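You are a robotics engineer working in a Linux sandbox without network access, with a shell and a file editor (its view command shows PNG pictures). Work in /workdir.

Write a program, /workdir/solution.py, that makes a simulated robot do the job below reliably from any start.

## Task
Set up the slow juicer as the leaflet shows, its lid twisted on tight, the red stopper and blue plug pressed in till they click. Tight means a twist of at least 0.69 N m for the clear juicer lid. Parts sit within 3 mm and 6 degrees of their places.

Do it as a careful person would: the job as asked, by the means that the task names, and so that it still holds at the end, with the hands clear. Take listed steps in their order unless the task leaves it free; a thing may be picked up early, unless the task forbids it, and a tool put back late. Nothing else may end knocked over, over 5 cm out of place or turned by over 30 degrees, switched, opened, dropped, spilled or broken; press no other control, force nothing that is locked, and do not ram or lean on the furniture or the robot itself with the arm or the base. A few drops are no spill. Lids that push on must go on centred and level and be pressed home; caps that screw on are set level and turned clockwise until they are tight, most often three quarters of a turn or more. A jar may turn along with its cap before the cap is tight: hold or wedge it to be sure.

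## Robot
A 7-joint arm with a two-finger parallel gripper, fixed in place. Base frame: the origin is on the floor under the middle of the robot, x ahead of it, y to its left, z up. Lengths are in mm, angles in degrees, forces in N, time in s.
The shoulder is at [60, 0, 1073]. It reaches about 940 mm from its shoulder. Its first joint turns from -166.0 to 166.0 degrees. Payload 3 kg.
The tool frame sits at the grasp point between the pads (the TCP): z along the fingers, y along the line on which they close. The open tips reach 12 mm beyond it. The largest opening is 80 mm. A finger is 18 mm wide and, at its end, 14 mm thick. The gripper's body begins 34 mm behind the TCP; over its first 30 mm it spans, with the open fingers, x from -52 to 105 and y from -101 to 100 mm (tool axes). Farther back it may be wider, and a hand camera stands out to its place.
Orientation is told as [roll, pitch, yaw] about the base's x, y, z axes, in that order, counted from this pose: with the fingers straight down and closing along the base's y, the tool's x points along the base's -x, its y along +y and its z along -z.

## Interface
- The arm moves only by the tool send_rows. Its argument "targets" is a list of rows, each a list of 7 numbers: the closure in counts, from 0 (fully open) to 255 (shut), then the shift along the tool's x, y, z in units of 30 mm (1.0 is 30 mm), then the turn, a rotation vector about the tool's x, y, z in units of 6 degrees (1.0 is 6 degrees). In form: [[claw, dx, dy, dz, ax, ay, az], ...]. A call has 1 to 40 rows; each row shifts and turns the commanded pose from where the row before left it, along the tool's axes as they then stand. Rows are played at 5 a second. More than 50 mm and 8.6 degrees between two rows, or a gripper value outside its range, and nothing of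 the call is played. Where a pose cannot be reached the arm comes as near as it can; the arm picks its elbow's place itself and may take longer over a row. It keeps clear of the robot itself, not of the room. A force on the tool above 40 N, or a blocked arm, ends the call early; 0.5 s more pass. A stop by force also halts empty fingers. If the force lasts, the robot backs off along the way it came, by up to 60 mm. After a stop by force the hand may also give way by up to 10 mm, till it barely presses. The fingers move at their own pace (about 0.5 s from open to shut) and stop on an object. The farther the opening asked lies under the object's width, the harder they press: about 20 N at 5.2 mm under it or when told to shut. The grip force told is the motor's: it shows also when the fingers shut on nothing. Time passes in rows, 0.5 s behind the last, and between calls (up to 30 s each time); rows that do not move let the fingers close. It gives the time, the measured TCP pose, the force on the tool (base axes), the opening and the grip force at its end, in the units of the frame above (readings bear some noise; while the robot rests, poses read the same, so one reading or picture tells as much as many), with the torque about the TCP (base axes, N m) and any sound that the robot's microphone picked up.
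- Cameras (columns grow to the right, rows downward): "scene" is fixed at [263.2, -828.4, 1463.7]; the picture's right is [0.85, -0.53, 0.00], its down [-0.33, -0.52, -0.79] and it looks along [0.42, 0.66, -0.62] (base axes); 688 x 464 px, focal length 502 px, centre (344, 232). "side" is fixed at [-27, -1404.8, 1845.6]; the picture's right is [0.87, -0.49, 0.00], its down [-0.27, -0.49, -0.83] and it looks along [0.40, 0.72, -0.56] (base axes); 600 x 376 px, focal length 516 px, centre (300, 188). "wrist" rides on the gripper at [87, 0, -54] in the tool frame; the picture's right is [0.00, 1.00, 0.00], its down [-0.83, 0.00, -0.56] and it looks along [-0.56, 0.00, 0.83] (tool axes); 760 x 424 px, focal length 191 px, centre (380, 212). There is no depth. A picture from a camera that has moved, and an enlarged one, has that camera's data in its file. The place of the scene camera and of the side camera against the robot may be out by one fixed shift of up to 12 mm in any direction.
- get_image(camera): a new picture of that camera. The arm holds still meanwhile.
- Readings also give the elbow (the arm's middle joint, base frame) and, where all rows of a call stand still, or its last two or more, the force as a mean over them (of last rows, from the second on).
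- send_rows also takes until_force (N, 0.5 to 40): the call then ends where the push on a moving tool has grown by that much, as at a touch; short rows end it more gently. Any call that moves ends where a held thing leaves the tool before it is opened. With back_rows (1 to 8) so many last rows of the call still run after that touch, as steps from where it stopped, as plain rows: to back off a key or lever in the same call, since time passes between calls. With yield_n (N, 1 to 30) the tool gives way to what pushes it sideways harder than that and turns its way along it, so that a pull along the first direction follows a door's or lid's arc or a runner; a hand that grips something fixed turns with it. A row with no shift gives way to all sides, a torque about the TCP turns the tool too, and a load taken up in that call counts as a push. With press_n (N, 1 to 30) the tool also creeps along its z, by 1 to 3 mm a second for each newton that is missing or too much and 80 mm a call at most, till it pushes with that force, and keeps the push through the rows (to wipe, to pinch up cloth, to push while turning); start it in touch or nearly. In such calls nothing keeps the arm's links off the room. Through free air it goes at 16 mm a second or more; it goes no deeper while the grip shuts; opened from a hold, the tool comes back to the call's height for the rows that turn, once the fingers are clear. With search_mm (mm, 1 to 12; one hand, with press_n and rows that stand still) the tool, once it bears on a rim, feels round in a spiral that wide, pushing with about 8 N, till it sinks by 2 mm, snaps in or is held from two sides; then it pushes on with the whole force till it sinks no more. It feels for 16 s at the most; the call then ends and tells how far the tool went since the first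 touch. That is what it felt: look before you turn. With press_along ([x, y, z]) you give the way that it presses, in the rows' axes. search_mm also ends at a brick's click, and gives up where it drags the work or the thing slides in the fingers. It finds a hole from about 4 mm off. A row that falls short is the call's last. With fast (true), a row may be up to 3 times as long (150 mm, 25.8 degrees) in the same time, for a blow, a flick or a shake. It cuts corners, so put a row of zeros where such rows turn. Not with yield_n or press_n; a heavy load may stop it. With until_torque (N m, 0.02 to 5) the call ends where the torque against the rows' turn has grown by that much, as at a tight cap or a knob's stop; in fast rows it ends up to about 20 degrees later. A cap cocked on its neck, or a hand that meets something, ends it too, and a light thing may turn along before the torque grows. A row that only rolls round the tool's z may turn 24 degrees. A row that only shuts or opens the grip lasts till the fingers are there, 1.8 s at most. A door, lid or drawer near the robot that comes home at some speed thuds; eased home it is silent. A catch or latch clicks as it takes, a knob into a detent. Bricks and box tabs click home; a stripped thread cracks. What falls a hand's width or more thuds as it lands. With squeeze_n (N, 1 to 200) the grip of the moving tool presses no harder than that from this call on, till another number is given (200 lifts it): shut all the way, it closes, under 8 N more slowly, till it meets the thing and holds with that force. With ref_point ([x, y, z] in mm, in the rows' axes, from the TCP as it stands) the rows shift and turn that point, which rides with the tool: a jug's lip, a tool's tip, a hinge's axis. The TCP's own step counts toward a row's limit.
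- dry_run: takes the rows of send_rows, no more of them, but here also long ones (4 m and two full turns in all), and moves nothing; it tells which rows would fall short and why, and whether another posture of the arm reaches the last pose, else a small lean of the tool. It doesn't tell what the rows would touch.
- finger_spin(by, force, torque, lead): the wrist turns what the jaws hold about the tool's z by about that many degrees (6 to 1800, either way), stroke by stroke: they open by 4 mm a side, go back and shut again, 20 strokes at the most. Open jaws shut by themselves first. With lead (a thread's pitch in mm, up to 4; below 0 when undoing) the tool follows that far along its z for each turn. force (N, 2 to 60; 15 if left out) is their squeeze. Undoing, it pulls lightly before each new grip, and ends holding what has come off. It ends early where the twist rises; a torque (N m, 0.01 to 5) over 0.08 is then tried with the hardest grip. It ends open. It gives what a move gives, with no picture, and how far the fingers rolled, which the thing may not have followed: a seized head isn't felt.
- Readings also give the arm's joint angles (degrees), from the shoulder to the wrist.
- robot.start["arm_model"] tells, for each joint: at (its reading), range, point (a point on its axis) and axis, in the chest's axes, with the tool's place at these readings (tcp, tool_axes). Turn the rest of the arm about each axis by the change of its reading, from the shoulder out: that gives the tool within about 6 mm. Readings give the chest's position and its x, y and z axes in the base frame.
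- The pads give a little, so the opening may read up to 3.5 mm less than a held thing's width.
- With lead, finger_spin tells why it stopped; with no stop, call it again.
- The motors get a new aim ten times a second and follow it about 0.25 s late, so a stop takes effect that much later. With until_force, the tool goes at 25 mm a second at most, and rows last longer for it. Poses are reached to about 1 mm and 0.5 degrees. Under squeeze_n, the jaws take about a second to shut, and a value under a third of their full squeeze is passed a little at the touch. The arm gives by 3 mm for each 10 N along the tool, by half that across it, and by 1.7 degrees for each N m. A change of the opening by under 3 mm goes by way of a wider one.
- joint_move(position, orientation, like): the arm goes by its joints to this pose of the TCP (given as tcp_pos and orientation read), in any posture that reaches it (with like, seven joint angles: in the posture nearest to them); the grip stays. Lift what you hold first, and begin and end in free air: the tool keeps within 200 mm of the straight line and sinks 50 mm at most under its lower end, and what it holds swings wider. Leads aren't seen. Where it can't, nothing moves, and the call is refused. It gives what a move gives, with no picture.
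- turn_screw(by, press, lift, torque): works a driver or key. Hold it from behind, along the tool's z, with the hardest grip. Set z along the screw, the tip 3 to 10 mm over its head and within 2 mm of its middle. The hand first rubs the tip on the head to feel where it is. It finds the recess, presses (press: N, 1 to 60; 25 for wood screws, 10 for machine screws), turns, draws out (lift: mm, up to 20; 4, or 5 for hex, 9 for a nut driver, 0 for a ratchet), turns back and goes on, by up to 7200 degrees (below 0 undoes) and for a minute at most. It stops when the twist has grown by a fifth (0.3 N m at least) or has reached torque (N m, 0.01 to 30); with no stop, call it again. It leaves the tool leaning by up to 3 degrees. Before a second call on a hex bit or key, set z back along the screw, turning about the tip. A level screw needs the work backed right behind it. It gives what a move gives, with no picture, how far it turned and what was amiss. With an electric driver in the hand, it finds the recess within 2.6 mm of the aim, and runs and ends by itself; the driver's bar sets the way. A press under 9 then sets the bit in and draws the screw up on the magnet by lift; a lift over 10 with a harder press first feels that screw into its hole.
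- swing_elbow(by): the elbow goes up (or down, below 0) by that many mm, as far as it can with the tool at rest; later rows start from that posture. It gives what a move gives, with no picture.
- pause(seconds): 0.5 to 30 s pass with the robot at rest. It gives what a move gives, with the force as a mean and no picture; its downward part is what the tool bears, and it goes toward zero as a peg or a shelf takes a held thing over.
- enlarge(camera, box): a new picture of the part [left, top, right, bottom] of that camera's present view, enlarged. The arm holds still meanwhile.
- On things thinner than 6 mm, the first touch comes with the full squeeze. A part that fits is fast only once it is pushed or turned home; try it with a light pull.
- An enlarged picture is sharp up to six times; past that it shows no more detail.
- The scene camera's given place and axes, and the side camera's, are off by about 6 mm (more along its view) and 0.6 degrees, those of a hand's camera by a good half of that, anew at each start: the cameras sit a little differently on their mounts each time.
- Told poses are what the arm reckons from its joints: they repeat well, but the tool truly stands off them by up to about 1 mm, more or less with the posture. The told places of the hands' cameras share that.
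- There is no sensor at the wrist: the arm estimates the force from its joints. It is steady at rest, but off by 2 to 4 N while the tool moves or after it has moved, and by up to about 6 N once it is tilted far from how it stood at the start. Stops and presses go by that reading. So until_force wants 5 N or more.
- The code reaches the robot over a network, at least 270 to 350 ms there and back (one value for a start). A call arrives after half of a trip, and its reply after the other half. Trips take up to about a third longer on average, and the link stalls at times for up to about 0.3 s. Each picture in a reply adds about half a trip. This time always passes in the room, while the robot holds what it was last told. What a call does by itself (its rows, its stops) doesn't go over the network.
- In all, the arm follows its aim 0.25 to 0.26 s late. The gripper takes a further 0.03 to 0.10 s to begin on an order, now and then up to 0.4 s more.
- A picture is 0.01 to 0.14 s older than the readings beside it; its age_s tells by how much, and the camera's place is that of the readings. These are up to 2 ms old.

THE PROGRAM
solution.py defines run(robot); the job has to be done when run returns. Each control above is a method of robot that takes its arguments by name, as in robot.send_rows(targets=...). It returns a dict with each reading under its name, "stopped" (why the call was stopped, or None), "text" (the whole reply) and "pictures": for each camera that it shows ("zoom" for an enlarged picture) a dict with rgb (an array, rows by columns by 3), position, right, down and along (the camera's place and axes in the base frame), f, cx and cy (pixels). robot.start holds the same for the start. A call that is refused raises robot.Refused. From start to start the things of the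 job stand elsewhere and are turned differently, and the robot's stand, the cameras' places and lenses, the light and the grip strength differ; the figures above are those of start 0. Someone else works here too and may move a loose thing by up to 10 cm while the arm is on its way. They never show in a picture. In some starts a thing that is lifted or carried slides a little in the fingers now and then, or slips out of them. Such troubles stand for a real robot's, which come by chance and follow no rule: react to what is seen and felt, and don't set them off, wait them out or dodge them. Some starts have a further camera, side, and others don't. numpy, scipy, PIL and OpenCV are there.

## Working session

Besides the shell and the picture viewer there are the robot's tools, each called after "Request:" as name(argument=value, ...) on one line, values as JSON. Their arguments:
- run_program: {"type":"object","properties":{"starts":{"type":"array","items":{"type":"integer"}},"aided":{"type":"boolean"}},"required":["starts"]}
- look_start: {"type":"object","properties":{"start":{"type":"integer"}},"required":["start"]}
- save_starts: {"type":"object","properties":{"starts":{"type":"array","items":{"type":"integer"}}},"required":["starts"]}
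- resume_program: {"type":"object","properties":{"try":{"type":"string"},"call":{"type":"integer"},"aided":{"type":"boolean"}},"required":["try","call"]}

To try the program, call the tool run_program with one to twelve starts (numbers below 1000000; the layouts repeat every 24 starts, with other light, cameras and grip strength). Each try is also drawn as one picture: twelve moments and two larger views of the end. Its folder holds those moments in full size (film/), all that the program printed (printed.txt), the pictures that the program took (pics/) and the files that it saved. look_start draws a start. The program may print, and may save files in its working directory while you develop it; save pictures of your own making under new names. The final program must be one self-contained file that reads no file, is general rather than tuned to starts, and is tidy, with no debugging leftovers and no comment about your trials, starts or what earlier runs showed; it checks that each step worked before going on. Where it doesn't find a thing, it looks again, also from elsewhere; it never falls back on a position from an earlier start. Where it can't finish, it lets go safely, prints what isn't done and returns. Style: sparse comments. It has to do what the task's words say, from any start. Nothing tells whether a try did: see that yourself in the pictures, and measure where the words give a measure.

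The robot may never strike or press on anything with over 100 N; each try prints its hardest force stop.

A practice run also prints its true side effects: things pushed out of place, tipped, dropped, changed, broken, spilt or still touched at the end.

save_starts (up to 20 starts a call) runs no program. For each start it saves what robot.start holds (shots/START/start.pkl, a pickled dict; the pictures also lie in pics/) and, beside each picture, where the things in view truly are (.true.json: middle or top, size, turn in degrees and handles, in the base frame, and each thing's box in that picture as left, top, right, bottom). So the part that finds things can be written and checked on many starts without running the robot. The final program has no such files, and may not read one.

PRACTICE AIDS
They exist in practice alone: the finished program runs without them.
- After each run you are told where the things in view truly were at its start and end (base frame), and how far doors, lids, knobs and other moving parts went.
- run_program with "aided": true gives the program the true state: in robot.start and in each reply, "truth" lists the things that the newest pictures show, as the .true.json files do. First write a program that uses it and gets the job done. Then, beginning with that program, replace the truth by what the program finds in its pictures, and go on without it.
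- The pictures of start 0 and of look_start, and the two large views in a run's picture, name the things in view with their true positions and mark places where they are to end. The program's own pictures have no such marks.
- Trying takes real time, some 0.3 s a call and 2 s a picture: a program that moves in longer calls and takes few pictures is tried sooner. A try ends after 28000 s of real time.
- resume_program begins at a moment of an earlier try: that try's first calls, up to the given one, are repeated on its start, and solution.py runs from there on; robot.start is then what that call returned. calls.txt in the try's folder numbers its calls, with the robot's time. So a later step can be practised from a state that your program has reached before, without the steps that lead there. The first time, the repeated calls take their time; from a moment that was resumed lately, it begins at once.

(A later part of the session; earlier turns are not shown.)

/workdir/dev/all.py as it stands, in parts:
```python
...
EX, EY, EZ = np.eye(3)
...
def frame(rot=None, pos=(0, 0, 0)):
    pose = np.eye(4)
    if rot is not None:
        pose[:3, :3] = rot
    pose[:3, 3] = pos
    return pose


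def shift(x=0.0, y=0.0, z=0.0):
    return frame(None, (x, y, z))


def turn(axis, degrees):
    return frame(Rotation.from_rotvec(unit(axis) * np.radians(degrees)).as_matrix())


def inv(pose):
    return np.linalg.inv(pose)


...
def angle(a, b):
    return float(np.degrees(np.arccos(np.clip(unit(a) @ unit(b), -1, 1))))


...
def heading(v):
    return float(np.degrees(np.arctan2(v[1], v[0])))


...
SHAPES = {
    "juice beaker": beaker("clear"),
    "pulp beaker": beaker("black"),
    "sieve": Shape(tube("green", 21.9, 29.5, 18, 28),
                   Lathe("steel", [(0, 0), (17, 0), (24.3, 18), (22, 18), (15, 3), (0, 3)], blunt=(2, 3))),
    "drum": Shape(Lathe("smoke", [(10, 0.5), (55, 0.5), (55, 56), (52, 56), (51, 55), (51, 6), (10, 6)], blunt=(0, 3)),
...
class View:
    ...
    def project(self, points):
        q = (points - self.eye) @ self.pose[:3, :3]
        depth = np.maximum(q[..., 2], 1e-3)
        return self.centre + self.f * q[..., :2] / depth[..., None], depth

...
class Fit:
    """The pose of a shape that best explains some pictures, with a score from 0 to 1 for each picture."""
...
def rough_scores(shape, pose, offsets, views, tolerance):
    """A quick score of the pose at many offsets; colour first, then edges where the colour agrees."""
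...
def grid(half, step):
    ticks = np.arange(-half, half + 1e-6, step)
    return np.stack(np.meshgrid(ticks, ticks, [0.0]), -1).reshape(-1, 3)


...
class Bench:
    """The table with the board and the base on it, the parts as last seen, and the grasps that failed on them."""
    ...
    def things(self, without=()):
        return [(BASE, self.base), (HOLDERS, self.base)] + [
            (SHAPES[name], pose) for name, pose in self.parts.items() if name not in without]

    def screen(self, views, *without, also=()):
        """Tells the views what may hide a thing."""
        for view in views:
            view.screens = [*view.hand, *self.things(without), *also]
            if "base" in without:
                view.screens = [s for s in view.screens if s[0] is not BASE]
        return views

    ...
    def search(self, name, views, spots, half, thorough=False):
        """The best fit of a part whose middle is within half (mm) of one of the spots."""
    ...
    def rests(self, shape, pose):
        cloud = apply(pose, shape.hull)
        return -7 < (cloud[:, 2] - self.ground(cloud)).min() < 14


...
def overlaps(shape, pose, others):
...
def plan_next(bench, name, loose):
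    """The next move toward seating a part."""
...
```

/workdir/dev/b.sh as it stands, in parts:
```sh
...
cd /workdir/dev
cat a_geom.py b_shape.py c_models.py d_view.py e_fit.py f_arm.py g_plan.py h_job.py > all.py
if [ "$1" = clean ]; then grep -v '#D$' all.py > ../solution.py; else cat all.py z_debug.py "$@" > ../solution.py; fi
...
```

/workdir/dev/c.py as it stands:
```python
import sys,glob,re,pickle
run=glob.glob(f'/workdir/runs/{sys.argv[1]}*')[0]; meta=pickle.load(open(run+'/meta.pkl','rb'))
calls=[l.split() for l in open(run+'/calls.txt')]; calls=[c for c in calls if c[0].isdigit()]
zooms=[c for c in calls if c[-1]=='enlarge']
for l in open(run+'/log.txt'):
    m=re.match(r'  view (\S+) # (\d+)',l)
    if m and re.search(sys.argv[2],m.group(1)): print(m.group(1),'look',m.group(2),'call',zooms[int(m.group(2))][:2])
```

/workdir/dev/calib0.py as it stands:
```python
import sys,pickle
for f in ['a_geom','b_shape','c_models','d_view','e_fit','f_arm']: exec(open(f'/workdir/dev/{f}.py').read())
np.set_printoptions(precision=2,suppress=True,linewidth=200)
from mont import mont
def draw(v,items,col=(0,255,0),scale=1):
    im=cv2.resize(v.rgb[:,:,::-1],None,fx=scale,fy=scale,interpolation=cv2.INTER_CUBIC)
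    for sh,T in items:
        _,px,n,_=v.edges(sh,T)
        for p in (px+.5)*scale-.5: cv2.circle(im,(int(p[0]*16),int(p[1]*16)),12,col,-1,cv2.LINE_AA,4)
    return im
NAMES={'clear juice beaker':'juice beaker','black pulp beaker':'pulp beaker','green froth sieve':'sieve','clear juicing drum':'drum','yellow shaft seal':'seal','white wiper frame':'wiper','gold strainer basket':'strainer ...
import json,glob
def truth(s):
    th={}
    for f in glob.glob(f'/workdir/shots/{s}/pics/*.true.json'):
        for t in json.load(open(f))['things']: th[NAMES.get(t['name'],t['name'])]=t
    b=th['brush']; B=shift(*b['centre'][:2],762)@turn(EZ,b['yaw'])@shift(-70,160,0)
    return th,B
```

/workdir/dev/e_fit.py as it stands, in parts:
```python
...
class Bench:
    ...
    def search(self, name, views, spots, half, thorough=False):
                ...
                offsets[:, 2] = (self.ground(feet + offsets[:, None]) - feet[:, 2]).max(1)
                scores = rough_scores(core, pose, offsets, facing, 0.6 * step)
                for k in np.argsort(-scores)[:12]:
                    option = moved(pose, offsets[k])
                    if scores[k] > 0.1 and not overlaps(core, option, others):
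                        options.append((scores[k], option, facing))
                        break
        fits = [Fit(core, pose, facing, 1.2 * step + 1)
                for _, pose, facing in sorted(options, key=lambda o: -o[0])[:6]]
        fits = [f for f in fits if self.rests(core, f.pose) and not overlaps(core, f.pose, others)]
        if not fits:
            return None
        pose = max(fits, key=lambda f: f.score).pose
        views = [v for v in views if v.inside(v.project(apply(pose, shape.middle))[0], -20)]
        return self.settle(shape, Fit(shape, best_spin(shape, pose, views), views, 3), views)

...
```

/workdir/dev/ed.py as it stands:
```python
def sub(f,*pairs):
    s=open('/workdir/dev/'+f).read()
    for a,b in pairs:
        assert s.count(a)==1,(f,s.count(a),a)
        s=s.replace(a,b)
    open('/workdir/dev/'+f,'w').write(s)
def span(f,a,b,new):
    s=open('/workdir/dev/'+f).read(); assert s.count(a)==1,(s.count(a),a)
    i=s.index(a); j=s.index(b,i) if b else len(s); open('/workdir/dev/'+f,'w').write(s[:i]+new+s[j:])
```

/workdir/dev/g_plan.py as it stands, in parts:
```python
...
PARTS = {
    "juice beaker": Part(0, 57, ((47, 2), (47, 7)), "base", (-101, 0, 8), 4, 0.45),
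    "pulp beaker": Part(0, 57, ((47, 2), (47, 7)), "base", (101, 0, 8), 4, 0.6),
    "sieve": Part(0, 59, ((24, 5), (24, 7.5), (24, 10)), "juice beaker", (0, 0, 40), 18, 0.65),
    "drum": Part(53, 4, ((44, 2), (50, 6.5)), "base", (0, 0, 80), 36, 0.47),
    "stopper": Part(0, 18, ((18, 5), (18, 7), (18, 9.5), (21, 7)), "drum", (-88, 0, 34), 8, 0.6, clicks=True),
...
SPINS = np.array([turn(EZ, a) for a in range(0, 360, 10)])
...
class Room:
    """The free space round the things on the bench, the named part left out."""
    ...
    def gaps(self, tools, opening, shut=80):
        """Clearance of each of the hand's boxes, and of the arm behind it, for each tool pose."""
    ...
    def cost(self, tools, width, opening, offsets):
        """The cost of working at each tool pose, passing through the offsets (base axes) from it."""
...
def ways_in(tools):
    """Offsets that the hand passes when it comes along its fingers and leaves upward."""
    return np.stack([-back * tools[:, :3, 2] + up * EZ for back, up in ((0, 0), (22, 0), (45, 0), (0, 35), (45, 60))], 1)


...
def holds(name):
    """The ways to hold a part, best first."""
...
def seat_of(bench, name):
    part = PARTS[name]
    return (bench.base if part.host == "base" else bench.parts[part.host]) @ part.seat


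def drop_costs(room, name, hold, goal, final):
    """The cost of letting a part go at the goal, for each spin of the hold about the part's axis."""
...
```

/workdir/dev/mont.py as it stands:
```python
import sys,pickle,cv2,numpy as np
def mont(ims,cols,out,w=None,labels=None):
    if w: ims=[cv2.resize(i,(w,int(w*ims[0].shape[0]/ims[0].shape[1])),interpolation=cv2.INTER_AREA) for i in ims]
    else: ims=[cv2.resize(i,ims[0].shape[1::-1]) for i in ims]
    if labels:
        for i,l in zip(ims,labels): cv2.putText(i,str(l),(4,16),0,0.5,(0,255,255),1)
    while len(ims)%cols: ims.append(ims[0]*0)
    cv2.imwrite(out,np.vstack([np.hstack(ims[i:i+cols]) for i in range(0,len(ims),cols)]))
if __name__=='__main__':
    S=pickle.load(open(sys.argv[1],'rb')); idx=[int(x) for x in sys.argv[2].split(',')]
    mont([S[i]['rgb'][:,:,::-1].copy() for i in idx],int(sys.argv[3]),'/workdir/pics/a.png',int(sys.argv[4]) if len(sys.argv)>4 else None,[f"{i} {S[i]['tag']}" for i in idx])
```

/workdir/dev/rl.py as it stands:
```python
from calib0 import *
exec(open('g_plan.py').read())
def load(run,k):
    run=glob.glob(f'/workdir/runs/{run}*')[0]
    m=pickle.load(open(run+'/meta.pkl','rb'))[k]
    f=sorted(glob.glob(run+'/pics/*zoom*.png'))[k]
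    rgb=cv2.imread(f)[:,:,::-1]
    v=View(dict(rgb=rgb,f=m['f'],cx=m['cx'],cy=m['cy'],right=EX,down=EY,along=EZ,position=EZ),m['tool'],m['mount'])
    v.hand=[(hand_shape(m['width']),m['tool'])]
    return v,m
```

Request:
run_program(starts=[8,10,12,13,14,15])

```text
start 8: the program ran to its end; ended at 827 s after 375 calls; force stops 0; side effects: none; picture: runs/023_start8/film.png
truly, at the start (base frame, mm): clear juice beaker middle [369.0, 310.0, 791.0], turned -172.0 degrees; black pulp beaker middle [590.0, 50.0, 787.0], turned -92.0 degrees; green froth sieve middle [699.0, 5.0, 776.0], turned 66.0 degrees; clear juicing drum middle [486.0, 618.0, 790.0], turned 19.0 degrees; yellow shaft seal middle [436.0, 392.0, 768.0], turned 8.0 degrees; white wiper frame middle [233.0, 479.0, 794.0], turned 125.0 degrees; gold strainer basket middle [350.0, 432.0, 800.0], turned -45.0 degrees; brown auger middle [475.0, 192.0, 805.0], turned 90.0 degrees; red hopper middle [891.0, 17.0, 777.0], turned -61.0 degrees; black pusher middle [557.0, 140.0, 801.0], turned -124.0 degrees; orange cleaning brush middle [550.0, 211.0, 818.0], turned -45.0 degrees; clear juicer lid middle [794.0, 199.0, 810.0], turned 50.0 degrees; red spout stopper middle [531.0, 248.0, 774.0], turned 50.0 degrees; blue pulp plug middle [527.0, 322.0, 774.0], turned 41.0 degrees; juicer motor base middle [614.0, 373.0, 820.0], turned -45.0 degrees; beige prep board middle [571.0, 331.0, 767.0], turned -45.0 degrees
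truly, at the end (base frame, mm): clear juice beaker middle [543.0, 446.0, 799.0], turned -132.0 degrees; black pulp beaker middle [685.0, 301.0, 799.0], turned -145.0 degrees; green froth sieve middle [543.0, 445.0, 824.0], turned 105.0 degrees; clear juicing drum middle [612.0, 374.0, 870.0], turned -45.0 degrees; yellow shaft seal middle [614.0, 373.0, 854.0], turned -29.0 degrees; white wiper frame middle [613.0, 373.0, 880.0], turned 135.0 degrees; gold strainer basket middle [613.0, 373.0, 886.0], turned 174.0 degrees; brown auger middle [614.0, 373.0, 903.0], turned 12.0 degrees; red hopper middle [613.0, 373.0, 991.0], turned 81.0 degrees; black pusher middle [613.0, 373.0, 989.0], turned 21.0 degrees; orange cleaning brush middle [623.0, 287.0, 826.0], turned -65.0 degrees; clear juicer lid middle [613.0, 373.0, 936.0], turned -30.0 degrees; red spout stopper middle [551.0, 435.0, 888.0], turned 81.0 degrees; blue pulp plug middle [674.0, 313.0, 889.0], turned 45.0 degrees; juicer motor base middle [614.0, 373.0, 820.0], turned -45.0 degrees; beige prep board middle [571.0, 331.0, 767.0], turned -45.0 degrees
The juicer is set up.

start 10: the program ran to its end; ended at 941 s after 404 calls; force stops 0; side effects: none; picture: runs/023_start10/film.png
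truly, at the start (base frame, mm): clear juice beaker middle [559.0, 554.0, 784.0], turned -32.0 degrees; black pulp beaker middle [584.0, 25.0, 791.0], turned -19.0 degrees; green froth sieve middle [457.0, 137.0, 776.0], turned -115.0 degrees; clear juicing drum middle [407.0, 641.0, 790.0], turned -136.0 degrees; yellow shaft seal middle [510.0, 64.0, 762.0], turned -103.0 degrees; white wiper frame middle [350.0, 285.0, 794.0], turned 111.0 degrees; gold strainer basket middle [252.0, 404.0, 800.0], turned -16.0 degrees; brown auger middle [720.0, -25.0, 805.0], turned 43.0 degrees; red hopper middle [846.0, 25.0, 771.0], turned -132.0 degrees; black pusher middle [653.0, 124.0, 801.0], turned -16.0 degrees; orange cleaning brush middle [479.0, 211.0, 818.0], turned -45.0 degrees; clear juicer lid middle [725.0, 233.0, 810.0], turned -45.0 degrees; red spout stopper middle [346.0, 481.0, 774.0], turned 75.0 degrees; blue pulp plug middle [300.0, 516.0, 774.0], turned 108.0 degrees; juicer motor base middle [543.0, 373.0, 820.0], turned -45.0 degrees; beige prep board middle [501.0, 331.0, 767.0], turned -45.0 degrees
truly, at the end (base frame, mm): clear juice beaker middle [472.0, 445.0, 799.0], turned -143.0 degrees; black pulp beaker middle [615.0, 302.0, 799.0], turned -29.0 degrees; green froth sieve middle [472.0, 446.0, 824.0], turned 45.0 degrees; clear juicing drum middle [542.0, 375.0, 870.0], turned -47.0 degrees; yellow shaft seal middle [543.0, 374.0, 854.0], turned 94.0 degrees; white wiper frame middle [542.0, 373.0, 880.0], turned -47.0 degrees; gold strainer basket middle [542.0, 373.0, 886.0], turned 163.0 degrees; brown auger middle [543.0, 374.0, 903.0], turned 82.0 degrees; red hopper middle [543.0, 375.0, 991.0], turned 160.0 degrees; black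 pusher middle [543.0, 375.0, 989.0], turned -26.0 degrees; orange cleaning brush middle [553.0, 287.0, 826.0], turned -65.0 degrees; clear juicer lid middle [543.0, 374.0, 936.0], turned 124.0 degrees; red spout stopper middle [482.0, 438.0, 888.0], turned 4.0 degrees; blue pulp plug middle [602.0, 311.0, 888.0], turned -155.0 degrees; juicer motor base middle [543.0, 373.0, 820.0], turned -45.0 degrees; beige prep board middle [501.0, 331.0, 767.0], turned -45.0 degrees
The juicer is set up.

start 12: the program ran to its end; ended at 814 s after 369 calls; force stops 0; side effects: none; picture: runs/023_start12/film.png
truly, at the start (base frame, mm): clear juice beaker middle [337.0, 460.0, 791.0], turned -32.0 degrees; black pulp beaker middle [648.0, 213.0, 791.0], turned -33.0 degrees; green froth sieve middle [582.0, 159.0, 776.0], turned 58.0 degrees; clear juicing drum middle [438.0, 792.0, 788.0], turned 174.0 degrees; yellow shaft seal middle [366.0, 356.0, 764.0], turned -174.0 degrees; white wiper frame middle [222.0, 703.0, 794.0], turned -60.0 degrees; gold strainer basket middle [305.0, 572.0, 800.0], turned -128.0 degrees; brown auger middle [496.0, 260.0, 805.0], turned -152.0 degrees; red hopper middle [911.0, 161.0, 771.0], turned -168.0 degrees; black pusher middle [758.0, -13.0, 789.0], turned -65.0 degrees; orange cleaning brush middle [515.0, 317.0, 818.0], turned -45.0 degrees; clear juicer lid middle [761.0, 339.0, 810.0], turned -45.0 degrees; red spout stopper middle [754.0, 222.0, 774.0], turned -25.0 degrees; blue pulp plug middle [486.0, 416.0, 774.0], turned 112.0 degrees
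truly, at the end (base frame, mm): clear juice beaker middle [507.0, 551.0, 799.0], turned 142.0 degrees; black pulp beaker middle [651.0, 408.0, 799.0], turned -89.0 degrees; green froth sieve middle [507.0, 551.0, 824.0], turned -123.0 degrees; clear juicing drum middle [577.0, 481.0, 870.0], turned -48.0 degrees; yellow shaft seal middle [578.0, 480.0, 854.0], turned -22.0 degrees; white wiper frame middle [578.0, 480.0, 880.0], turned -47.0 degrees; gold strainer basket middle [579.0, 479.0, 886.0], turned -42.0 degrees; brown auger middle [578.0, 479.0, 903.0], turned -47.0 degrees; red hopper middle [578.0, 480.0, 991.0], turned -147.0 degrees; black pusher middle [579.0, 479.0, 989.0], turned 177.0 degrees; orange cleaning brush middle [588.0, 393.0, 826.0], turned -75.0 degrees; clear juicer lid middle [578.0, 480.0, 936.0], turned -167.0 degrees; red spout stopper middle [519.0, 545.0, 888.0], turned 32.0 degrees; blue pulp plug middle [636.0, 416.0, 888.0], turned 168.0 degrees; juicer motor base middle [578.0, 479.0, 820.0], turned -45.0 degrees; beige prep board middle [536.0, 437.0, 767.0], turned -45.0 degrees
The juicer is set up.

start 13: the program ran to its end; ended at 776 s after 346 calls; force stops 0; side effects: none; picture: runs/023_start13/film.png
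truly, at the start (base frame, mm): clear juice beaker middle [456.0, 303.0, 791.0], turned -104.0 degrees; black pulp beaker middle [537.0, 200.0, 791.0], turned 125.0 degrees; green froth sieve middle [720.0, 93.0, 776.0], turned -97.0 degrees; clear juicing drum middle [530.0, 704.0, 788.0], turned 98.0 degrees; yellow shaft seal middle [376.0, 363.0, 768.0], turned -136.0 degrees; white wiper frame middle [263.0, 615.0, 794.0], turned 51.0 degrees; gold strainer basket middle [410.0, 453.0, 800.0], turned -144.0 degrees; brown auger middle [639.0, 207.0, 805.0], turned -45.0 degrees; red hopper middle [937.0, 37.0, 771.0], turned 20.0 degrees; black pusher middle [803.0, -25.0, 801.0], turned -162.0 degrees; orange cleaning brush middle [585.0, 246.0, 818.0], turned -45.0 degrees; clear juicer lid middle [863.0, 195.0, 810.0], turned -70.0 degrees; red spout stopper middle [522.0, 348.0, 774.0], turned -132.0 degrees; blue pulp plug middle [311.0, 465.0, 774.0], turned -150.0 degrees
truly, at the end (base frame, mm): clear juice beaker middle [578.0, 481.0, 799.0], turned 56.0 degrees; black pulp beaker middle [721.0, 337.0, 799.0], turned -105.0 degrees; green froth sieve middle [578.0, 482.0, 824.0], turned -167.0 degrees; clear juicing drum middle [649.0, 410.0, 870.0], turned -46.0 degrees; yellow shaft seal middle [649.0, 409.0, 854.0], turned -157.0 degrees; white wiper frame middle [649.0, 408.0, 880.0], turned -45.0 degrees; gold strainer basket middle [650.0, 409.0, 886.0], turned 46.0 degrees; brown auger middle [649.0, 409.0, 903.0], turned -106.0 degrees; red hopper middle [650.0, 410.0, 991.0], turned 26.0 degrees; black pusher middle [650.0, 410.0, 989.0], turned 99.0 degrees; orange cleaning brush middle [659.0, 322.0, 826.0], turned -55.0 degrees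; clear juicer lid middle [649.0, 409.0, 936.0], turned -61.0 degrees; red spout stopper middle [588.0, 473.0, 888.0], turned -3.0 degrees; blue pulp plug middle [709.0, 348.0, 888.0], turned 5.0 degrees; juicer motor base middle [649.0, 409.0, 820.0], turned -45.0 degrees; beige prep board middle [607.0, 366.0, 767.0], turned -45.0 degrees
The juicer is set up.

start 14: the program ran to its end; ended at 328 s after 139 calls; force stops 0; side effects: none; picture: runs/023_start14/film.png
truly, at the start (base frame, mm): clear juice beaker middle [366.0, 506.0, 791.0], turned 4.0 degrees; black pulp beaker middle [669.0, 91.0, 791.0], turned -88.0 degrees; green froth sieve middle [593.0, 2.0, 776.0], turned 138.0 degrees; clear juicing drum middle [517.0, 597.0, 786.0], turned -139.0 degrees; yellow shaft seal middle [487.0, 107.0, 768.0], turned -43.0 degrees; white wiper frame middle [210.0, 544.0, 794.0], turned 82.0 degrees; gold strainer basket middle [315.0, 397.0, 800.0], turned -45.0 degrees; brown auger middle [704.0, -69.0, 805.0], turned 38.0 degrees; red hopper middle [859.0, 0.0, 778.0], turned 121.0 degrees; black pusher middle [759.0, -151.0, 789.0], turned 67.0 degrees; orange cleaning brush middle [515.0, 175.0, 818.0], turned -45.0 degrees; clear juicer lid middle [761.0, 198.0, 810.0], turned -45.0 degrees; red spout stopper middle [453.0, 139.0, 774.0], turned 68.0 degrees; blue pulp plug middle [401.0, 322.0, 774.0], turned -103.0 degrees
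truly, at the end (base frame, mm): clear juice beaker middle [507.0, 410.0, 799.0], turned 103.0 degrees; black pulp beaker middle [650.0, 266.0, 799.0], turned -88.0 degrees; green froth sieve middle [508.0, 410.0, 824.0], turned 109.0 degrees; clear juicing drum middle [578.0, 339.0, 870.0], turned -45.0 degrees; yellow shaft seal middle [487.0, 107.0, 768.0], turned -43.0 degrees; white wiper frame middle [210.0, 544.0, 794.0], turned 82.0 degrees; gold strainer basket middle [315.0, 397.0, 800.0], turned -45.0 degrees; brown auger middle [704.0, -69.0, 805.0], turned 38.0 degrees; red hopper middle [859.0, 0.0, 778.0], turned 121.0 degrees; black pusher middle [759.0, -151.0, 789.0], turned 67.0 degrees; orange cleaning brush middle [515.0, 175.0, 818.0], turned -45.0 degrees; clear juicer lid middle [761.0, 198.0, 810.0], turned -45.0 degrees; red spout stopper middle [495.0, 175.0, 771.0], turned 131.0 degrees; blue pulp plug middle [401.0, 322.0, 774.0], turned -103.0 degrees
Stopped, as the stopper was not found. Not done: stopper, plug, seal, wiper, strainer, auger, lid, hopper, pusher, brush.

start 15: the program ran to its end; ended at 743 s after 331 calls; force stops 0; side effects: none; picture: runs/023_start15/film.png
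truly, at the start (base frame, mm): clear juice beaker middle [378.0, 362.0, 791.0], turned -16.0 degrees; black pulp beaker middle [534.0, 103.0, 786.0], turned -47.0 degrees; green froth sieve middle [409.0, 264.0, 776.0], turned -61.0 degrees; clear juicing drum middle [420.0, 668.0, 790.0], turned 166.0 degrees; yellow shaft seal middle [472.0, 342.0, 768.0], turned 177.0 degrees; white wiper frame middle [179.0, 620.0, 792.0], turned 37.0 degrees; gold strainer basket middle [315.0, 467.0, 800.0], turned -45.0 degrees; brown auger middle [494.0, 184.0, 805.0], turned 116.0 degrees; red hopper middle [851.0, 56.0, 778.0], turned 125.0 degrees; black pusher middle [820.0, -38.0, 775.0], turned -131.0 degrees; orange cleaning brush middle [515.0, 246.0, 818.0], turned -45.0 degrees; clear juicer lid middle [761.0, 269.0, 810.0], turned -45.0 degrees; red spout stopper middle [725.0, 182.0, 774.0], turned 135.0 degrees; blue pulp plug middle [577.0, 559.0, 774.0], turned -78.0 degrees
truly, at the end (base frame, mm): clear juice beaker middle [507.0, 480.0, 799.0], turned 3.0 degrees; black pulp beaker middle [650.0, 337.0, 799.0], turned -48.0 degrees; green froth sieve middle [506.0, 482.0, 824.0], turned 29.0 degrees; clear juicing drum middle [578.0, 410.0, 870.0], turned -45.0 degrees; yellow shaft seal middle [579.0, 409.0, 854.0], turned 18.0 degrees; white wiper frame middle [580.0, 410.0, 880.0], turned 135.0 degrees; gold strainer basket middle [579.0, 409.0, 886.0], turned 137.0 degrees; brown auger middle [579.0, 409.0, 903.0], turned -163.0 degrees; red hopper middle [579.0, 410.0, 991.0], turned 106.0 degrees; black pusher middle [579.0, 409.0, 989.0], turned -109.0 degrees; orange cleaning brush middle [589.0, 322.0, 826.0], turned -95.0 degrees; clear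 juicer lid middle [579.0, 409.0, 936.0], turned 116.0 degrees; red spout stopper middle [516.0, 471.0, 888.0], turned -147.0 degrees; blue pulp plug middle [640.0, 349.0, 888.0], turned -169.0 degrees; juicer motor base middle [579.0, 409.0, 820.0], turned -45.0 degrees; beige prep board middle [536.0, 366.0, 767.0], turned -45.0 degrees
The juicer is set up.
```

```bash
cd /workdir && python3 dev/s.py 023
```

```text
023_start10 grip 26.7 juice pulp  sieve drum stopp [click 17 snap 0.1] plug [click 17 2.5] [click 24 snap 0.3] *seal seal [down (0, 0) [ 0.3 -0.2 8.8] t0.3 y0.0] [down (0, 0) [ 0.5 -1.5 8. ] t0.2 y0.1] [down (2.5, 0) [ 0.4 -0.6 2.6] t0.2 y0.1] [seated again seal [1.5 1.4] [-0.3 0.8 3.1] t8.1 y0.3] *seal seal [TROUBLE the seal is not where it was t 517.1] [locate seal [None, 0.71] [-288.9 58.6 -0. ] t0.0 y0.0] seal [seated again seal [1.4 1.3] [0.3 1. 2. ] t7.3 y0.1] seal wiper strai auger [down (0, 0) [ 0.7 0.7 14.6] t0.3 y0.3] [wiggle 36 -0.31] lid [twist 0.95 True 95.5 0.07] hoppe pushe brush [tip False 0.49 [-0. 0. -1.2] t0.0 y0.0] [beside 0.0] [seated again brush [1.5 1.5] [ 0.1 -0.3 0.2] t0.9 y0.0] | The juicer is set up.
023_start12 grip 44.5 juice !96.4 heard: thud / stopped in row 15: the held thing left the tool; the commanded pose is now t [TROUBLE the juice beaker is not in the fingers t 96.4] [locate juice beaker [None, 0.49, 0.24] [-132.4 -113.9 0.1] t0.2 y-0.0] juice pulp  [in hand 0.23 0.76 [1.] tool [ 2.7 0.8 12. ] [ 0.9 -0.2 -12.3] t1.0 y0.0 SLID] sieve *drum drum stopp [click 17 snap 0.4] plug [click 17 snap 0.0] *seal seal [down (0, 0) [-0.1 0.1 8.5] t0.2 y-0.3] wiper strai auger [down (0, 0) [ 0.5 -0.8 15. ] t0.3 y0.3] [wiggle 36 3.22] lid [twist 0.95 True 93.0 0.16] hoppe pushe !726.4 heard: thud / stopped in row 18: the held thing left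 the tool; the commanded pose is now t [TROUBLE the pusher is not in the fingers t 726.4] [locate pusher [None, 0.7, 0.27] [ 239.1 -115.2 -0. ] t0.1 y-0.0] pushe brush [tip False 0.49 [-0. 0. -0.5] t0.0 y-0.0] [beside 0.0] [seated again brush [1.7 1.7] [ 0.6 -0.1 -0.7] t0.7 y0.0] | The juicer is set up.
023_start13 grip 26.6 juice pulp  sieve drum stopp [click 17 snap 0.6] plug [seated again plug [1.3 1.4] [ 1.1 -0.5 1.3] t12.9 y-1.1] plug [click 17 3.1] [click 24 snap 0.1] *seal seal wiper strai auger lid [twist 0.95 True 132.5 -0.02] hoppe [TROUBLE the hopper is not where it was t 640.4] [locate hopper [None, 0.59] [ 505.9 -111.9 -12. ] t0.1 y-0.0] hoppe pushe brush [tip False 0.49 [-0. -0. -1.] t0.0 y0.0] [beside 0.0] [seated again brush [1.3 1.4] [ 0.2 -0.5 -0.2] t1.1 y0.0] | The juicer is set up.
023_start14 grip 41.6 juice pulp  sieve drum [TROUBLE the drum is not in the fingers t 203.8] !204.8 stopped in row 1: the held thing left the tool; the commanded pose is now the measured one [locate drum [None, 0.49, 0.25] [-219.6 128.9 -3. ] t9.1 y-90.2] drum stopp [TROUBLE the stopper is not where it was t 266.9] [locate stopper [None, 0.31, 0.29] [ 56.8 -180.7 -3. ] t8.8 y-0.8] [locate stopper [None, 0.21, 0.13] [458.3 -28.2 -1.1] t70.9 y-23.9] [locate stopper [None, 0.22, 0.0] [469.5 -50.3 -6.3] t21.4 y-0.1] | Stopped, as the stopper was not found. Not done: stopper, plug, seal, wiper, strainer, auger, lid, hopper, pusher, brush.
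023_start15 grip 40.8 juice pulp  sieve drum stopp [click 17 snap -0.0] plug [click 17 snap 0.8] seal wiper strai auger lid [twist 0.95 True 106.6 0.07] hoppe [in hand 0.4 0.62 [0.8] tool [4.9 0.2 4.5] [ 6.2 -0.2 -2.5] t8.4 y0.0 SLID] *pushe pushe !655.6 heard: thud / stopped in row 15: the held thing left the tool; the commanded pose is now t [TROUBLE the pusher is not in the fingers t 655.6] [locate pusher [None, 0.59, 0.14] [ 300.8 -128. 0. ] t0.1 y-90.0] pushe brush [tip False 0.5 [-0. -0. -1.5] t0.0 y0.0] [beside 0.0] [seated again brush [1.4 1.5] [ 0.4 -0.2 0.1] t1.1 y0.0] | The juicer is set up.
023_start8 grip 21.8 *plug juice pulp  sieve drum [TROUBLE the drum is not where it was t 240.5] [locate drum [None, 0.55] [-289.3 0.5 0.1] t0.1 y65.9] drum stopp [click 17 snap 0.2] plug !363.1 heard: thud / stopped in row 11: the held thing left the tool; the commanded pose is now t [TROUBLE the plug is not in the fingers t 363.1] [locate plug [None, 0.37, 0.0, 0.49] [-447.8 -195.6 -6.1] t47.1 y84.7] plug [TROUBLE the plug has shifted t 380.1] plug [click 17 snap 0.3] *seal seal wiper strai !566.6 stopped in row 7: the held thing left the tool; the commanded pose is now the measured one [TROUBLE the strainer is not in the fingers t 566.6] [locate strainer [None, 0.7, 0.05] [-242.6 -77.2 0. ] t0.1 y0.0] strai [in hand 0.32 0.73 [0.9] tool [ 0.4 -1.3 5.8] [ 0.2 1.3 -5.8] t0.9 y0.0 SLID] auger lid [twist 0.95 True 131.2 0.16] hoppe pushe brush [tip False 0.49 [ 0. 0. -0.5] t0.0 y0.0] [beside 0.0] [seated again brush [1.5 1.5] [ 0.2 -0.6 -0.1] t0.7 y0.0] | The juicer is set up.
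```

```bash
cd /workdir && python3 dev/s.py 023_start14 -v 245 330 | cut -c1-200; python3 dev/c.py 023_start14 stopper; cat dev/t19.py; ls runs/023_start14/pics | tail -22 | tr '\n' ' '
```

```text
seated drum 1.31 [0.9] d=[-0.7 0.6 -0.3] tilt=0.0 yaw=-0.1
view v022_drum_seated # 33
travel err d=[-0. -0.4 0.5] tilt=0.2 yaw=0.1 strain 0.0 elbow [-2.8 6.1 0.4] [-1.1, -3.1, 26.1, 118.7, 1.3, 63.9, -20.5]
MOVE stopper True 3.43 0.0 36 t 256.1
travel err d=[ 1. -0.4 -1.2] tilt=0.2 yaw=0.3 strain 0.28 elbow [-2.6 8. -0. ] [6.8, -6.2, 13.0, 152.8, 2.8, 33.2, 22.6]
confirm stopper [1.5] [1.] d=[-0. -1.1 -0.2] tilt=0.1 yaw=0.0
view v023_stopper # 35
confirm stopper [1.5 0. ] [1. 1.] d=[0. 0.1 0.3] tilt=0.2 yaw=-0.0
view v024_stopper # 36
TROUBLE the stopper is not where it was t 266.9
travel err d=[-0.8 0.3 0.6] tilt=0.5 yaw=-0.0 strain 0.0 elbow [-5.9 7.6 -0.1] [18.6, -6.6, 15.9, 122.7, 2.0, 64.1, -11.6]
travel err d=[ 0.4 -1.9 0.7] tilt=0.2 yaw=-0.1 strain 0.0 elbow [ 0.4 -2.2 -0.5] [10.0, 3.5, 6.9, 111.2, -0.4, 65.1, -28.2]
locate stopper [None, 0.31, 0.29] d=[ 56.8 -180.7 -3. ] tilt=8.8 yaw=-0.8
travel err d=[-0.6 0.9 -0.7] tilt=0.1 yaw=-0.0 strain 0.0 elbow [13.4 -4.3 0.1] [36.2, 4.6, 38.1, 110.7, -3.0, 65.6, 30.4]
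travel err d=[ 0.2 0.9 -0.8] tilt=0.2 yaw=-0.0 strain 0.0 elbow [-0.1 0.7 0.1] [52.9, -7.3, 0.2, 123.8, 0.2, 63.5, 8.0]
travel err d=[-0.1 -0.6 -0.9] tilt=0.4 yaw=-0.1 strain 0.0 elbow [ 2.8 -5.1 -0.3] [42.0, -5.4, -10.9, 121.5, -1.5, 63.7, -13.4]
travel err d=[ 0.3 -0. 0.4] tilt=0.1 yaw=-0.0 strain 0.0 elbow [-2.7 14. -0.9] [30.5, 9.3, -19.6, 104.2, 3.3, 67.2, -35.3]
leaflet 0.68 d=[170.7 245.6 -12. ] tilt=0.0 yaw=-17.0
travel err d=[-0.3 0.1 1. ] tilt=0.1 yaw=-0.1 strain 0.4 elbow [ 2.1 33.4 -4.8] [13.9, 37.9, -24.0, 63.4, 14.6, 81.6, -52.9]
locate stopper [None, 0.21, 0.13] d=[458.3 -28.2 -1.1] tilt=70.9 yaw=-23.9
travel err d=[-0.6 -0.5 -0.7] tilt=0.1 yaw=0.2 strain 0.71 elbow [ 0.2 11. -0.5] [6.0, 44.6, -9.1, 53.6, 6.6, 82.1, -126.3]
travel err d=[ 0.2 0.4 -0.6] tilt=0.2 yaw=-0.0 strain 0.0 elbow [-2. 5.8 0.2] [24.6, 11.4, -7.2, 105.1, 1.6, 63.3, -108.2]
travel err d=[-0.4 -0.8 0.4] tilt=0.1 yaw=0.1 strain 0.21 elbow [-0.3 0.2 0.1] [42.3, 0.1, 5.0, 119.8, 0.0, 60.0, 82.2]
travel err d=[-0.6 -0.3 -1.6] tilt=0.1 yaw=0.1 strain 0.92 elbow [10.5 -3.4 -0.3] [59.7, 10.9, 12.5, 105.8, -2.6, 63.4, 108.2]
locate stopper [None, 0.22, 0.0] d=[469.5 -50.3 -6.3] tilt=21.4 yaw=-0.1
v023_stopper look 35 call ['112', '262.2']
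v024_stopper look 36 call ['114', '267.3']
from calib0 import *
exec(open('g_plan.py').read())
src=open('t14.py').read(); exec(src[src.index('def guess'):src.index('for s in map')])
np.set_printoptions(precision=1)
for a in sys.argv[1:]:
    s,name=a.split(':'); s=int(s)
    th,B=truth(s); bench=Bench(B,pickle.load(open('leaf.pkl','rb'))[s]); loose=list(PARTS)
    for n in PARTS:
        if n in th: bench.parts[n]=guess(n,th[n],B)
    for n in PARTS:
        if n==name: break
        bench.parts[n]=seat_of(bench,n); loose.remove(n)
    P=bench.parts[name]; q=inv(B)@P
    print('==',a,th[name]['centre'],'tilt',th[name]['tilt'],'B',q[:3,3],'axis',q[:3,2],'reach',norm((P[:3,3]-SHOULDER)[:2]).round(),'leaf',(inv(B)@bench.leaflet)[:2,3],round(heading((inv(B)@bench.leaflet)[:3,0])))
    print('  near',[(n,((inv(B)@(p-P))[:2,3]).round().tolist()) for n,p in bench.parts.items() if n!=name and norm((p-P)[:2,3])<150 and n in loose])
    room=Room(bench,name); rows=[]
    for H in holds(name):
        own,hold=H.cost,H.pose
        picks=P@SPINS@hold; offs=ways_in(picks); path=np.repeat(picks[:,None],5,1); path[...,:3,3]+=offs
        ef=strain(path).max(1); g=room.gaps(path.reshape(-1,4,4),H.width+8,H.width).reshape(36,5,-1).min(1)
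        viol=np.maximum(np.array([0.6, 1, 1, 1.5, 3, 3, 3, 5, 5])-g,0).sum(1)+20*np.maximum(ef-1,0)+100*(picks[:,2,2]>-0.1)
        k=viol.argmin(); rows.append((viol[k],own,angle(hold[:3,2],-EZ),angle(picks[k,:3,2],-EZ),ef[k],g[k],strain(path)[k],posture(picks[k])[:4]))
    for r in sorted(rows,key=lambda r:r[0])[:4]: print('  viol %.1f own %.1f hold %.0f lean %.0f effort %.2f'%r[:5],r[5],r[6],np.array(r[7]))
145_zoom.json 145_zoom.png 148_zoom.json 148_zoom.png 150_zoom.json 150_zoom.png 153_zoom.json 153_zoom.png 155_zoom.json 155_zoom.png 156_wrist.json 156_wrist.png 158_zoom.json 158_zoom.png 161_zoom.json 161_zoom.png 163_zoom.json 163_zoom.png 165_zoom.json 165_zoom.png 167_zoom.json 167_zoom.png 
```

```bash
cd /workdir/dev && cat > t29.py <<'E'
from rl import *
ims=[]
for k in (36,37,38,41):
    v,m=load('023_start14',k)
    p=v.project(np.array([495,175,771.]))[0]; x,y=int(p[0]),int(p[1]); print(k,p,v.f)
    im=v.rgb[:,:,::-1]; im=cv2.copyMakeBorder(im,200,200,200,200,0)
    ims.append(cv2.resize(im[y+200-60:y+200+60,x+200-80:x+200+80],(640,480),interpolation=cv2.INTER_CUBIC))
mont(ims,2,'/workdir/pics/a.png',560)
E
python3 t29.py
```

```text
36 [655.48 397.64] 1142.5
37 [289.73 149.08] 303.2
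38 [464.58 146.48] 303.2
41 [330.24 146.6 ] 303.2
```

View /workdir/pics/a.png

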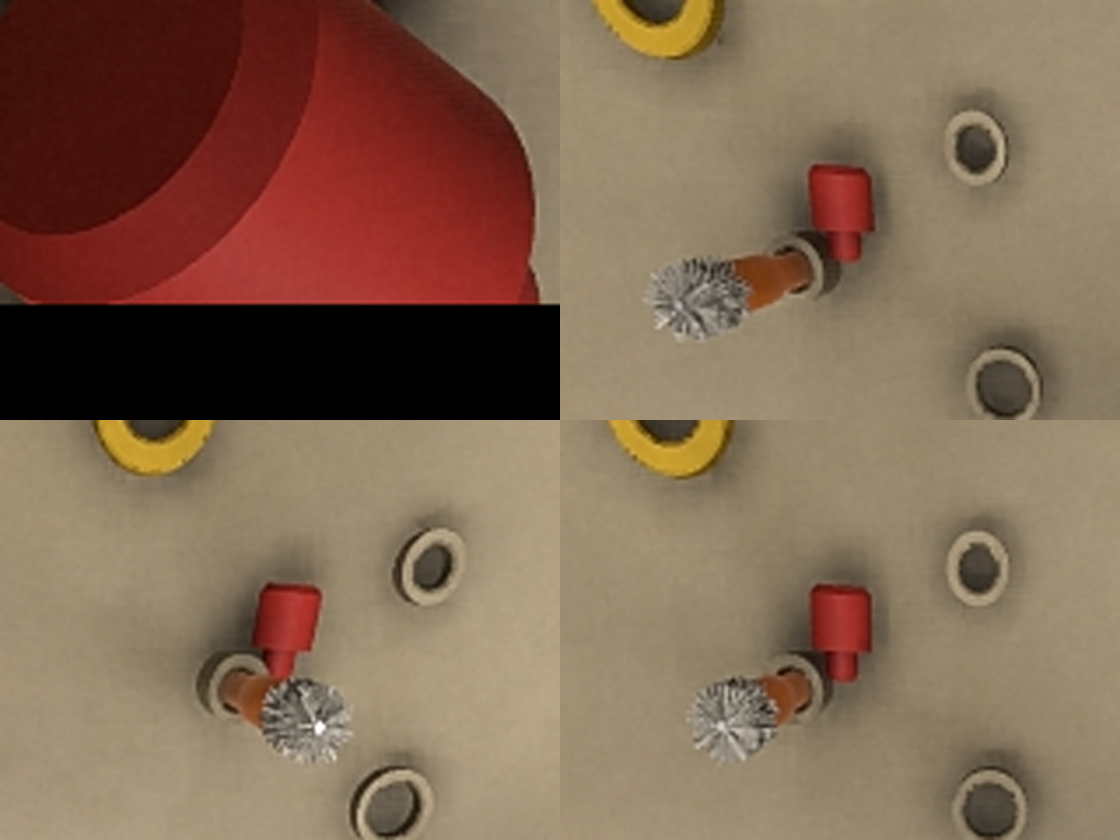

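```bash
cd /workdir/dev && cat > t30.py <<'E'
from rl import *
import time
vs=[load('023_start14',k) for k in (36,37,38)]
m=vs[-1][1]; views=[v for v,_ in vs]
bench=Bench(m['base'],m['leaflet'],m['parts']); name='stopper'; shape=SHAPES[name]
B=m['base']
for a in range(0,360,30):
    P=shift(495,175,771)@frame(B[:3,:3])@turn(EZ,a)@turn(EY,90)@shift(z=-12)
    f=Fit(shape,P,bench.screen(views,name),4)
    print(a,round(f.score,2),f.scores,f.seen,(inv(B)@f.pose)[:3,3],(inv(B)@f.pose)[:3,2],overlaps(shape,f.pose,bench.things([name])),bench.rests(shape,f.pose),rough_scores(shape,P,grid(4,2),views,2).max())
spots=np.array([453,139,774.])+grid(100,100)
t=time.time(); f=bench.search(name,views,spots,50,True); print(f.score,f.scores,f.seen,(inv(B)@f.pose)[:3,3],(inv(B)@f.pose)[:3,2],time.time()-t)
E
python3 t30.py
```

```text
0 0.26 [0.23 0.24 0.33] [0.61 1.   1.  ] [  40.97 -176.8    14.76] [ 0.98 -0.04 -0.19] False True 0.5337158448759267
30 0.18 [0.21 0.18 0.17] [0.76 1.   1.  ] [  40.64 -180.26   11.8 ] [ 0.96  0.2  -0.22] False True 0.4156606115028004
60 0.15 [0.24 0.15 0.13] [0.43 1.   0.99] [  47.33 -183.37   10.91] [ 0.67  0.74 -0.01] False True 0.4589711504202767
90 0.32 [0.5  0.24 0.27] [0.8  0.96 0.89] [  57.6  -186.55    3.48] [ 0.05  1.   -0.01] False True 0.5145547108968256
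120 0.14 [0.31 0.07 0.06] [0.6  0.67 0.53] [  67.41 -176.66   -5.2 ] [-0.28  0.87  0.42] False False 0.46459013324943677
150 0.18 [0.27 0.12 0.17] [0.99 1.   0.93] [  67.81 -179.41    2.14] [-0.82  0.56 -0.11] False False 0.5024417655962671
180 0.27 [0.27 0.27 0.29] [0.81 1.   1.  ] [  69.43 -181.19    9.84] [-0.88  0.32 -0.36] False True 0.5322167474069343
210 0.17 [0.25 0.13 0.18] [0.79 1.   0.99] [  69.23 -171.33    7.78] [-0.91 -0.39 -0.14] False True 0.4712003642521472
240 0.22 [0.49 0.15 0.12] [0.7 1.  1. ] [  56.56 -166.14   10.5 ] [-0.23 -0.96  0.14] False True 0.4850008466095672
270 0.59 [0.84 0.53 0.53] [0.71 1.   0.96] [  56.45 -162.33    8.98] [-0.07 -1.    0.  ] False True 0.648154251118025
300 0.26 [0.38 0.19 0.26] [0.76 1.   0.96] [  52.74 -162.26    7.73] [ 0.18 -0.98  0.06] False True 0.47280679721877983
330 0.3 [0.27 0.33 0.34] [0.79 1.   1.  ] [  40.11 -176.85   10.05] [ 1.   -0.04 -0.07] False True 0.4853716547875674
0.34731549387227634 [0.57 0.32 0.25] [0.73 1.   1.  ] [  48.87 -177.19   22.7 ] [ 0.42 -0.02 -0.91] 3.2362723350524902
```

```bash
cd /workdir/dev && python3 - <<'E'
from ed import *
sub('e_fit.py',("sorted(options, key=lambda o: -o[0])[:6]]","sorted(options, key=lambda o: -o[0])[:20 if thorough else 6]]"))
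E
cat >> t30.py <<'E'
bench.parts[name]=f.pose
t=time.time(); mv=plan_next(bench,name,m['loose']); print(mv.cost,mv.name,mv.final,time.time()-t)
if mv.name:
    G=bench.parts[mv.name]@mv.hold.pose; print(angle(G[:3,2],-EZ),mv.hold.width,mv.opening,(inv(B)@mv.goal))
E
python3 t30.py | tail -8
```

```text
180 0.27 [0.27 0.27 0.29] [0.81 1.   1.  ] [  69.43 -181.19    9.84] [-0.88  0.32 -0.36] False True 0.5322167474069343
210 0.17 [0.25 0.13 0.18] [0.79 1.   0.99] [  69.23 -171.33    7.78] [-0.91 -0.39 -0.14] False True 0.4712003642521472
240 0.22 [0.49 0.15 0.12] [0.7 1.  1. ] [  56.56 -166.14   10.5 ] [-0.23 -0.96  0.14] False True 0.4850008466095672
270 0.59 [0.84 0.53 0.53] [0.71 1.   0.96] [  56.45 -162.33    8.98] [-0.07 -1.    0.  ] False True 0.648154251118025
300 0.26 [0.38 0.19 0.26] [0.76 1.   0.96] [  52.74 -162.26    7.73] [ 0.18 -0.98  0.06] False True 0.47280679721877983
330 0.3 [0.27 0.33 0.34] [0.79 1.   1.  ] [  40.11 -176.85   10.05] [ 1.   -0.04 -0.07] False True 0.4853716547875674
0.5893819628853063 [0.84 0.53 0.53] [0.71 1.   0.96] [  56.45 -162.33    8.98] [-0.07 -1.    0.  ] 2.863783359527588
inf None False 9.242172479629517
```

```bash
cd /workdir/dev && cat t14.py && cat > t31.py <<'E'
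from calib0 import *
exec(open('g_plan.py').read())
import time
np.set_printoptions(precision=1)
rng=np.random.default_rng(0)
for s in map(int,sys.argv[1:]):
    th,B=truth(s); bench=Bench(B,pickle.load(open('leaf.pkl','rb'))[s])
    for n in PARTS:
        if n!='brush': bench.parts[n]=seat_of(bench,n)
    out=[]
    for a in range(0,360,45):
        P=B@shift(130,-160,0)@turn(EZ,a)@shift(z=6.3)@turn(EY,88)@shift(z=-56)
        bench.parts['brush']=P
        t=time.time(); mv=plan_next(bench,'brush',['brush'])
        out.append(f"{a}:{mv.cost:.0f}"+('' if mv.final else '*')+(f"({angle(mv.hold.pose[:3,2],-EZ):.0f})" if mv.name else ''))
    print(s,B[:2,3],round(heading(B[:3,0])),' '.join(out),round(time.time()-t,1))
E
python3 t31.py 0 1 4 5 9 11 14
```

```text
from calib0 import *
exec(open('g_plan.py').read())
import time,sys
def guess(name,t,B):
    sh=SHAPES[name]; T=turn(EZ,t['yaw']); best=None
    tilt=t.get('tilt',0)
    for a in (range(0,360,10) if tilt>3 else [0]):
        P=turn(EZ,a)@turn(EY,tilt)@turn(EZ,-a)@T; c=apply(P,sh.hull); P=moved(P,t['centre']-(c.min(0)+c.max(0))/2)
        c=apply(P,sh.cloud); e=abs((c[:,2]-Bench(B).ground(c)).min())
        if best is None or e<best[0]: best=e,P
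    P=best[1]; c=apply(P,sh.cloud)
    return moved(P,-(c[:,2]-Bench(B).ground(c)).min()*EZ) if name!='brush' else B@shift(70,-160,0)
for s in map(int,sys.argv[1:]):
    th,B=truth(s); bench=Bench(B,pickle.load(open('leaf.pkl','rb'))[s]); o=[]; t0=time.time()
    for n in PARTS:
        if n in th: bench.parts[n]=guess(n,th[n],B)
    loose=list(PARTS)
    for n,p in PARTS.items():
        for k in range(6):
            if n not in bench.parts: break
            m=plan_next(bench,n,loose)
            if m.name is None: o.append(f'{n}:NONE'); break
            if not m.final or m.cost>5: o.append(f"{'' if m.final else '*'}{m.name[:6]}:{m.cost:.1f}/{angle(m.hold.pose[:3,2],-EZ):.0f}")
            if m.final: break
            bench.parts[m.name]=m.goal
        bench.parts[n]=seat_of(bench,n); loose.remove(n)
    print(s,' '.join(o),round(time.time()-t0),flush=True)
0 [748. -70.] -90 0:15(80) 45:15(80) 90:24(80) 135:inf* 180:16(80) 225:17(80) 270:17(80) 315:16(80) 1.0
1 [260.6 585.6] -45 0:inf* 45:inf* 90:inf* 135:inf* 180:inf* 225:inf* 270:inf* 315:inf* 0.8
4 [542.6 373.6] -45 0:15(80) 45:15(80) 90:inf* 135:inf* 180:16(80) 225:17(80) 270:17(80) 315:16(80) 0.8
5 [613.6 443.6] -45 0:15(80) 45:15(80) 90:24(80) 135:inf* 180:16(80) 225:16(80) 270:16(80) 315:16(80) 0.7
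9 [613.6 302.6] -45 0:15(80) 45:15(80) 90:inf* 135:inf* 180:16(80) 225:16(80) 270:16(80) 315:15(80) 0.7
11 [698. -70.] -90 0:15(80) 45:15(80) 90:25(80) 135:inf* 180:16(80) 225:17(80) 270:17(80) 315:16(80) 1.4
14 [578.6 337.6] -45 0:15(80) 45:15(80) 90:inf* 135:inf* 180:16(80) 225:17(80) 270:17(80) 315:15(80) 0.9
```

```bash
cd /workdir/dev && cat > t32.py <<'E'
from calib0 import *
exec(open('g_plan.py').read())
np.set_printoptions(precision=1)
name='brush'
print([(round(angle(h.pose[:3,2],-EZ)*np.sign(h.pose[0,2])),round(h.cost,1)) for h in holds(name)])
for s in map(int,sys.argv[1:]):
    th,B=truth(s); bench=Bench(B,pickle.load(open('leaf.pkl','rb'))[s])
    for n in PARTS:
        if n!='brush': bench.parts[n]=seat_of(bench,n)
    room=Room(bench,name); P=B@shift(130,-160,0)@turn(EZ,0)@shift(z=6.3)@turn(EY,88)@shift(z=-56)
    for H in holds(name):
        l=round(angle(H.pose[:3,2],-EZ)*np.sign(H.pose[0,2]))
        if abs(l)<30 or abs(l)>100: continue
        picks=P@SPINS@H.pose
        print(s,l,'drop',drop_costs(room,name,H,seat_of(bench,name),True).min().round(1),'pick',room.cost(picks,12,20,ways_in(picks)).min().round(1), room.gaps(picks,20,12)[picks[:,2,2].argmin()])
E
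python3 t32.py 1
```

```text
[(60, 2.4), (80, 3.0), (-100, 3.0), (100, 3.0), (-125, 3.0), (125, 3.0), (60, 3.6), (45, 3.9), (80, 4.2), (-100, 4.2), (100, 4.2), (-125, 4.2), (125, 4.2), (60, 4.5), (80, 5.1), (-100, 5.1), (100, 5.1), (-125, 5.1), (125, 5.1), (-60, 6.4), (-80, 7.0), (-60, 7.6), (-45, 7.9), (-80, 8.2), (-60, 8.5), (-80, 9.1)]
1 60 drop inf pick inf [ -6.4   9.9  21.8  26.   26.   26.   26.   26.  156.4]
1 80 drop inf pick inf [ -4.5  14.2  26.   26.   26.   26.   26.   26.  147.8]
1 -100 drop inf pick inf [ -5.   13.4  26.   26.   26.   26.   26.   26.  152. ]
1 100 drop inf pick inf [ -5.   13.4  26.   26.   26.    6.6  22.6  26.  152. ]
1 60 drop inf pick inf [ -2.9  13.4  25.3  26.   26.   26.   26.   26.  159.7]
1 45 drop 6.9 pick inf [ -1.7  11.5  21.1  21.7  26.   26.   14.4  26.  150.8]
1 80 drop inf pick inf [ -0.5  18.1  26.   26.   26.   26.   26.   26.  151.5]
1 -100 drop inf pick inf [ -1.1  17.3  26.   26.   26.   26.   26.   26.  152.3]
1 100 drop inf pick inf [ -1.1  17.3  26.   26.   26.   10.6  26.   26.  152.3]
1 60 drop inf pick inf [ -0.2  16.1  26.   26.   26.   26.   26.   26.  162.2]
1 80 drop inf pick 3.0 [  2.4  21.1  26.   26.   26.   26.   26.   26.  154.3]
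1 -100 drop inf pick 2.2 [  1.8  20.2  26.   26.   26.   26.   26.   26.  153. ]
1 100 drop inf pick inf [  1.8  20.2  26.   26.   26.   13.6  26.   26.  153. ]
1 -60 drop 13.5 pick inf [ -6.4   9.9  21.8  26.   26.  -11.4  12.1  26.  156.4]
1 -80 drop inf pick inf [ -4.5  14.2  26.   26.   26.   26.   26.   26.  147.8]
1 -60 drop 10.0 pick inf [ -2.9  13.4  25.3  26.   26.   -7.9  15.6  26.  159.7]
1 -45 drop inf pick inf [ -1.7  11.5  21.1  21.7  26.  -35.5 -10.1  26.  150.8]
1 -80 drop inf pick inf [ -0.5  18.1  26.   26.   26.   26.   26.   26.  151.5]
1 -60 drop 8.9 pick inf [ -0.2  16.1  26.   26.   26.   -5.3  18.3  26.  162.2]
1 -80 drop inf pick 3.0 [  2.4  21.1  26.   26.   26.   26.   26.   26.  154.3]
```

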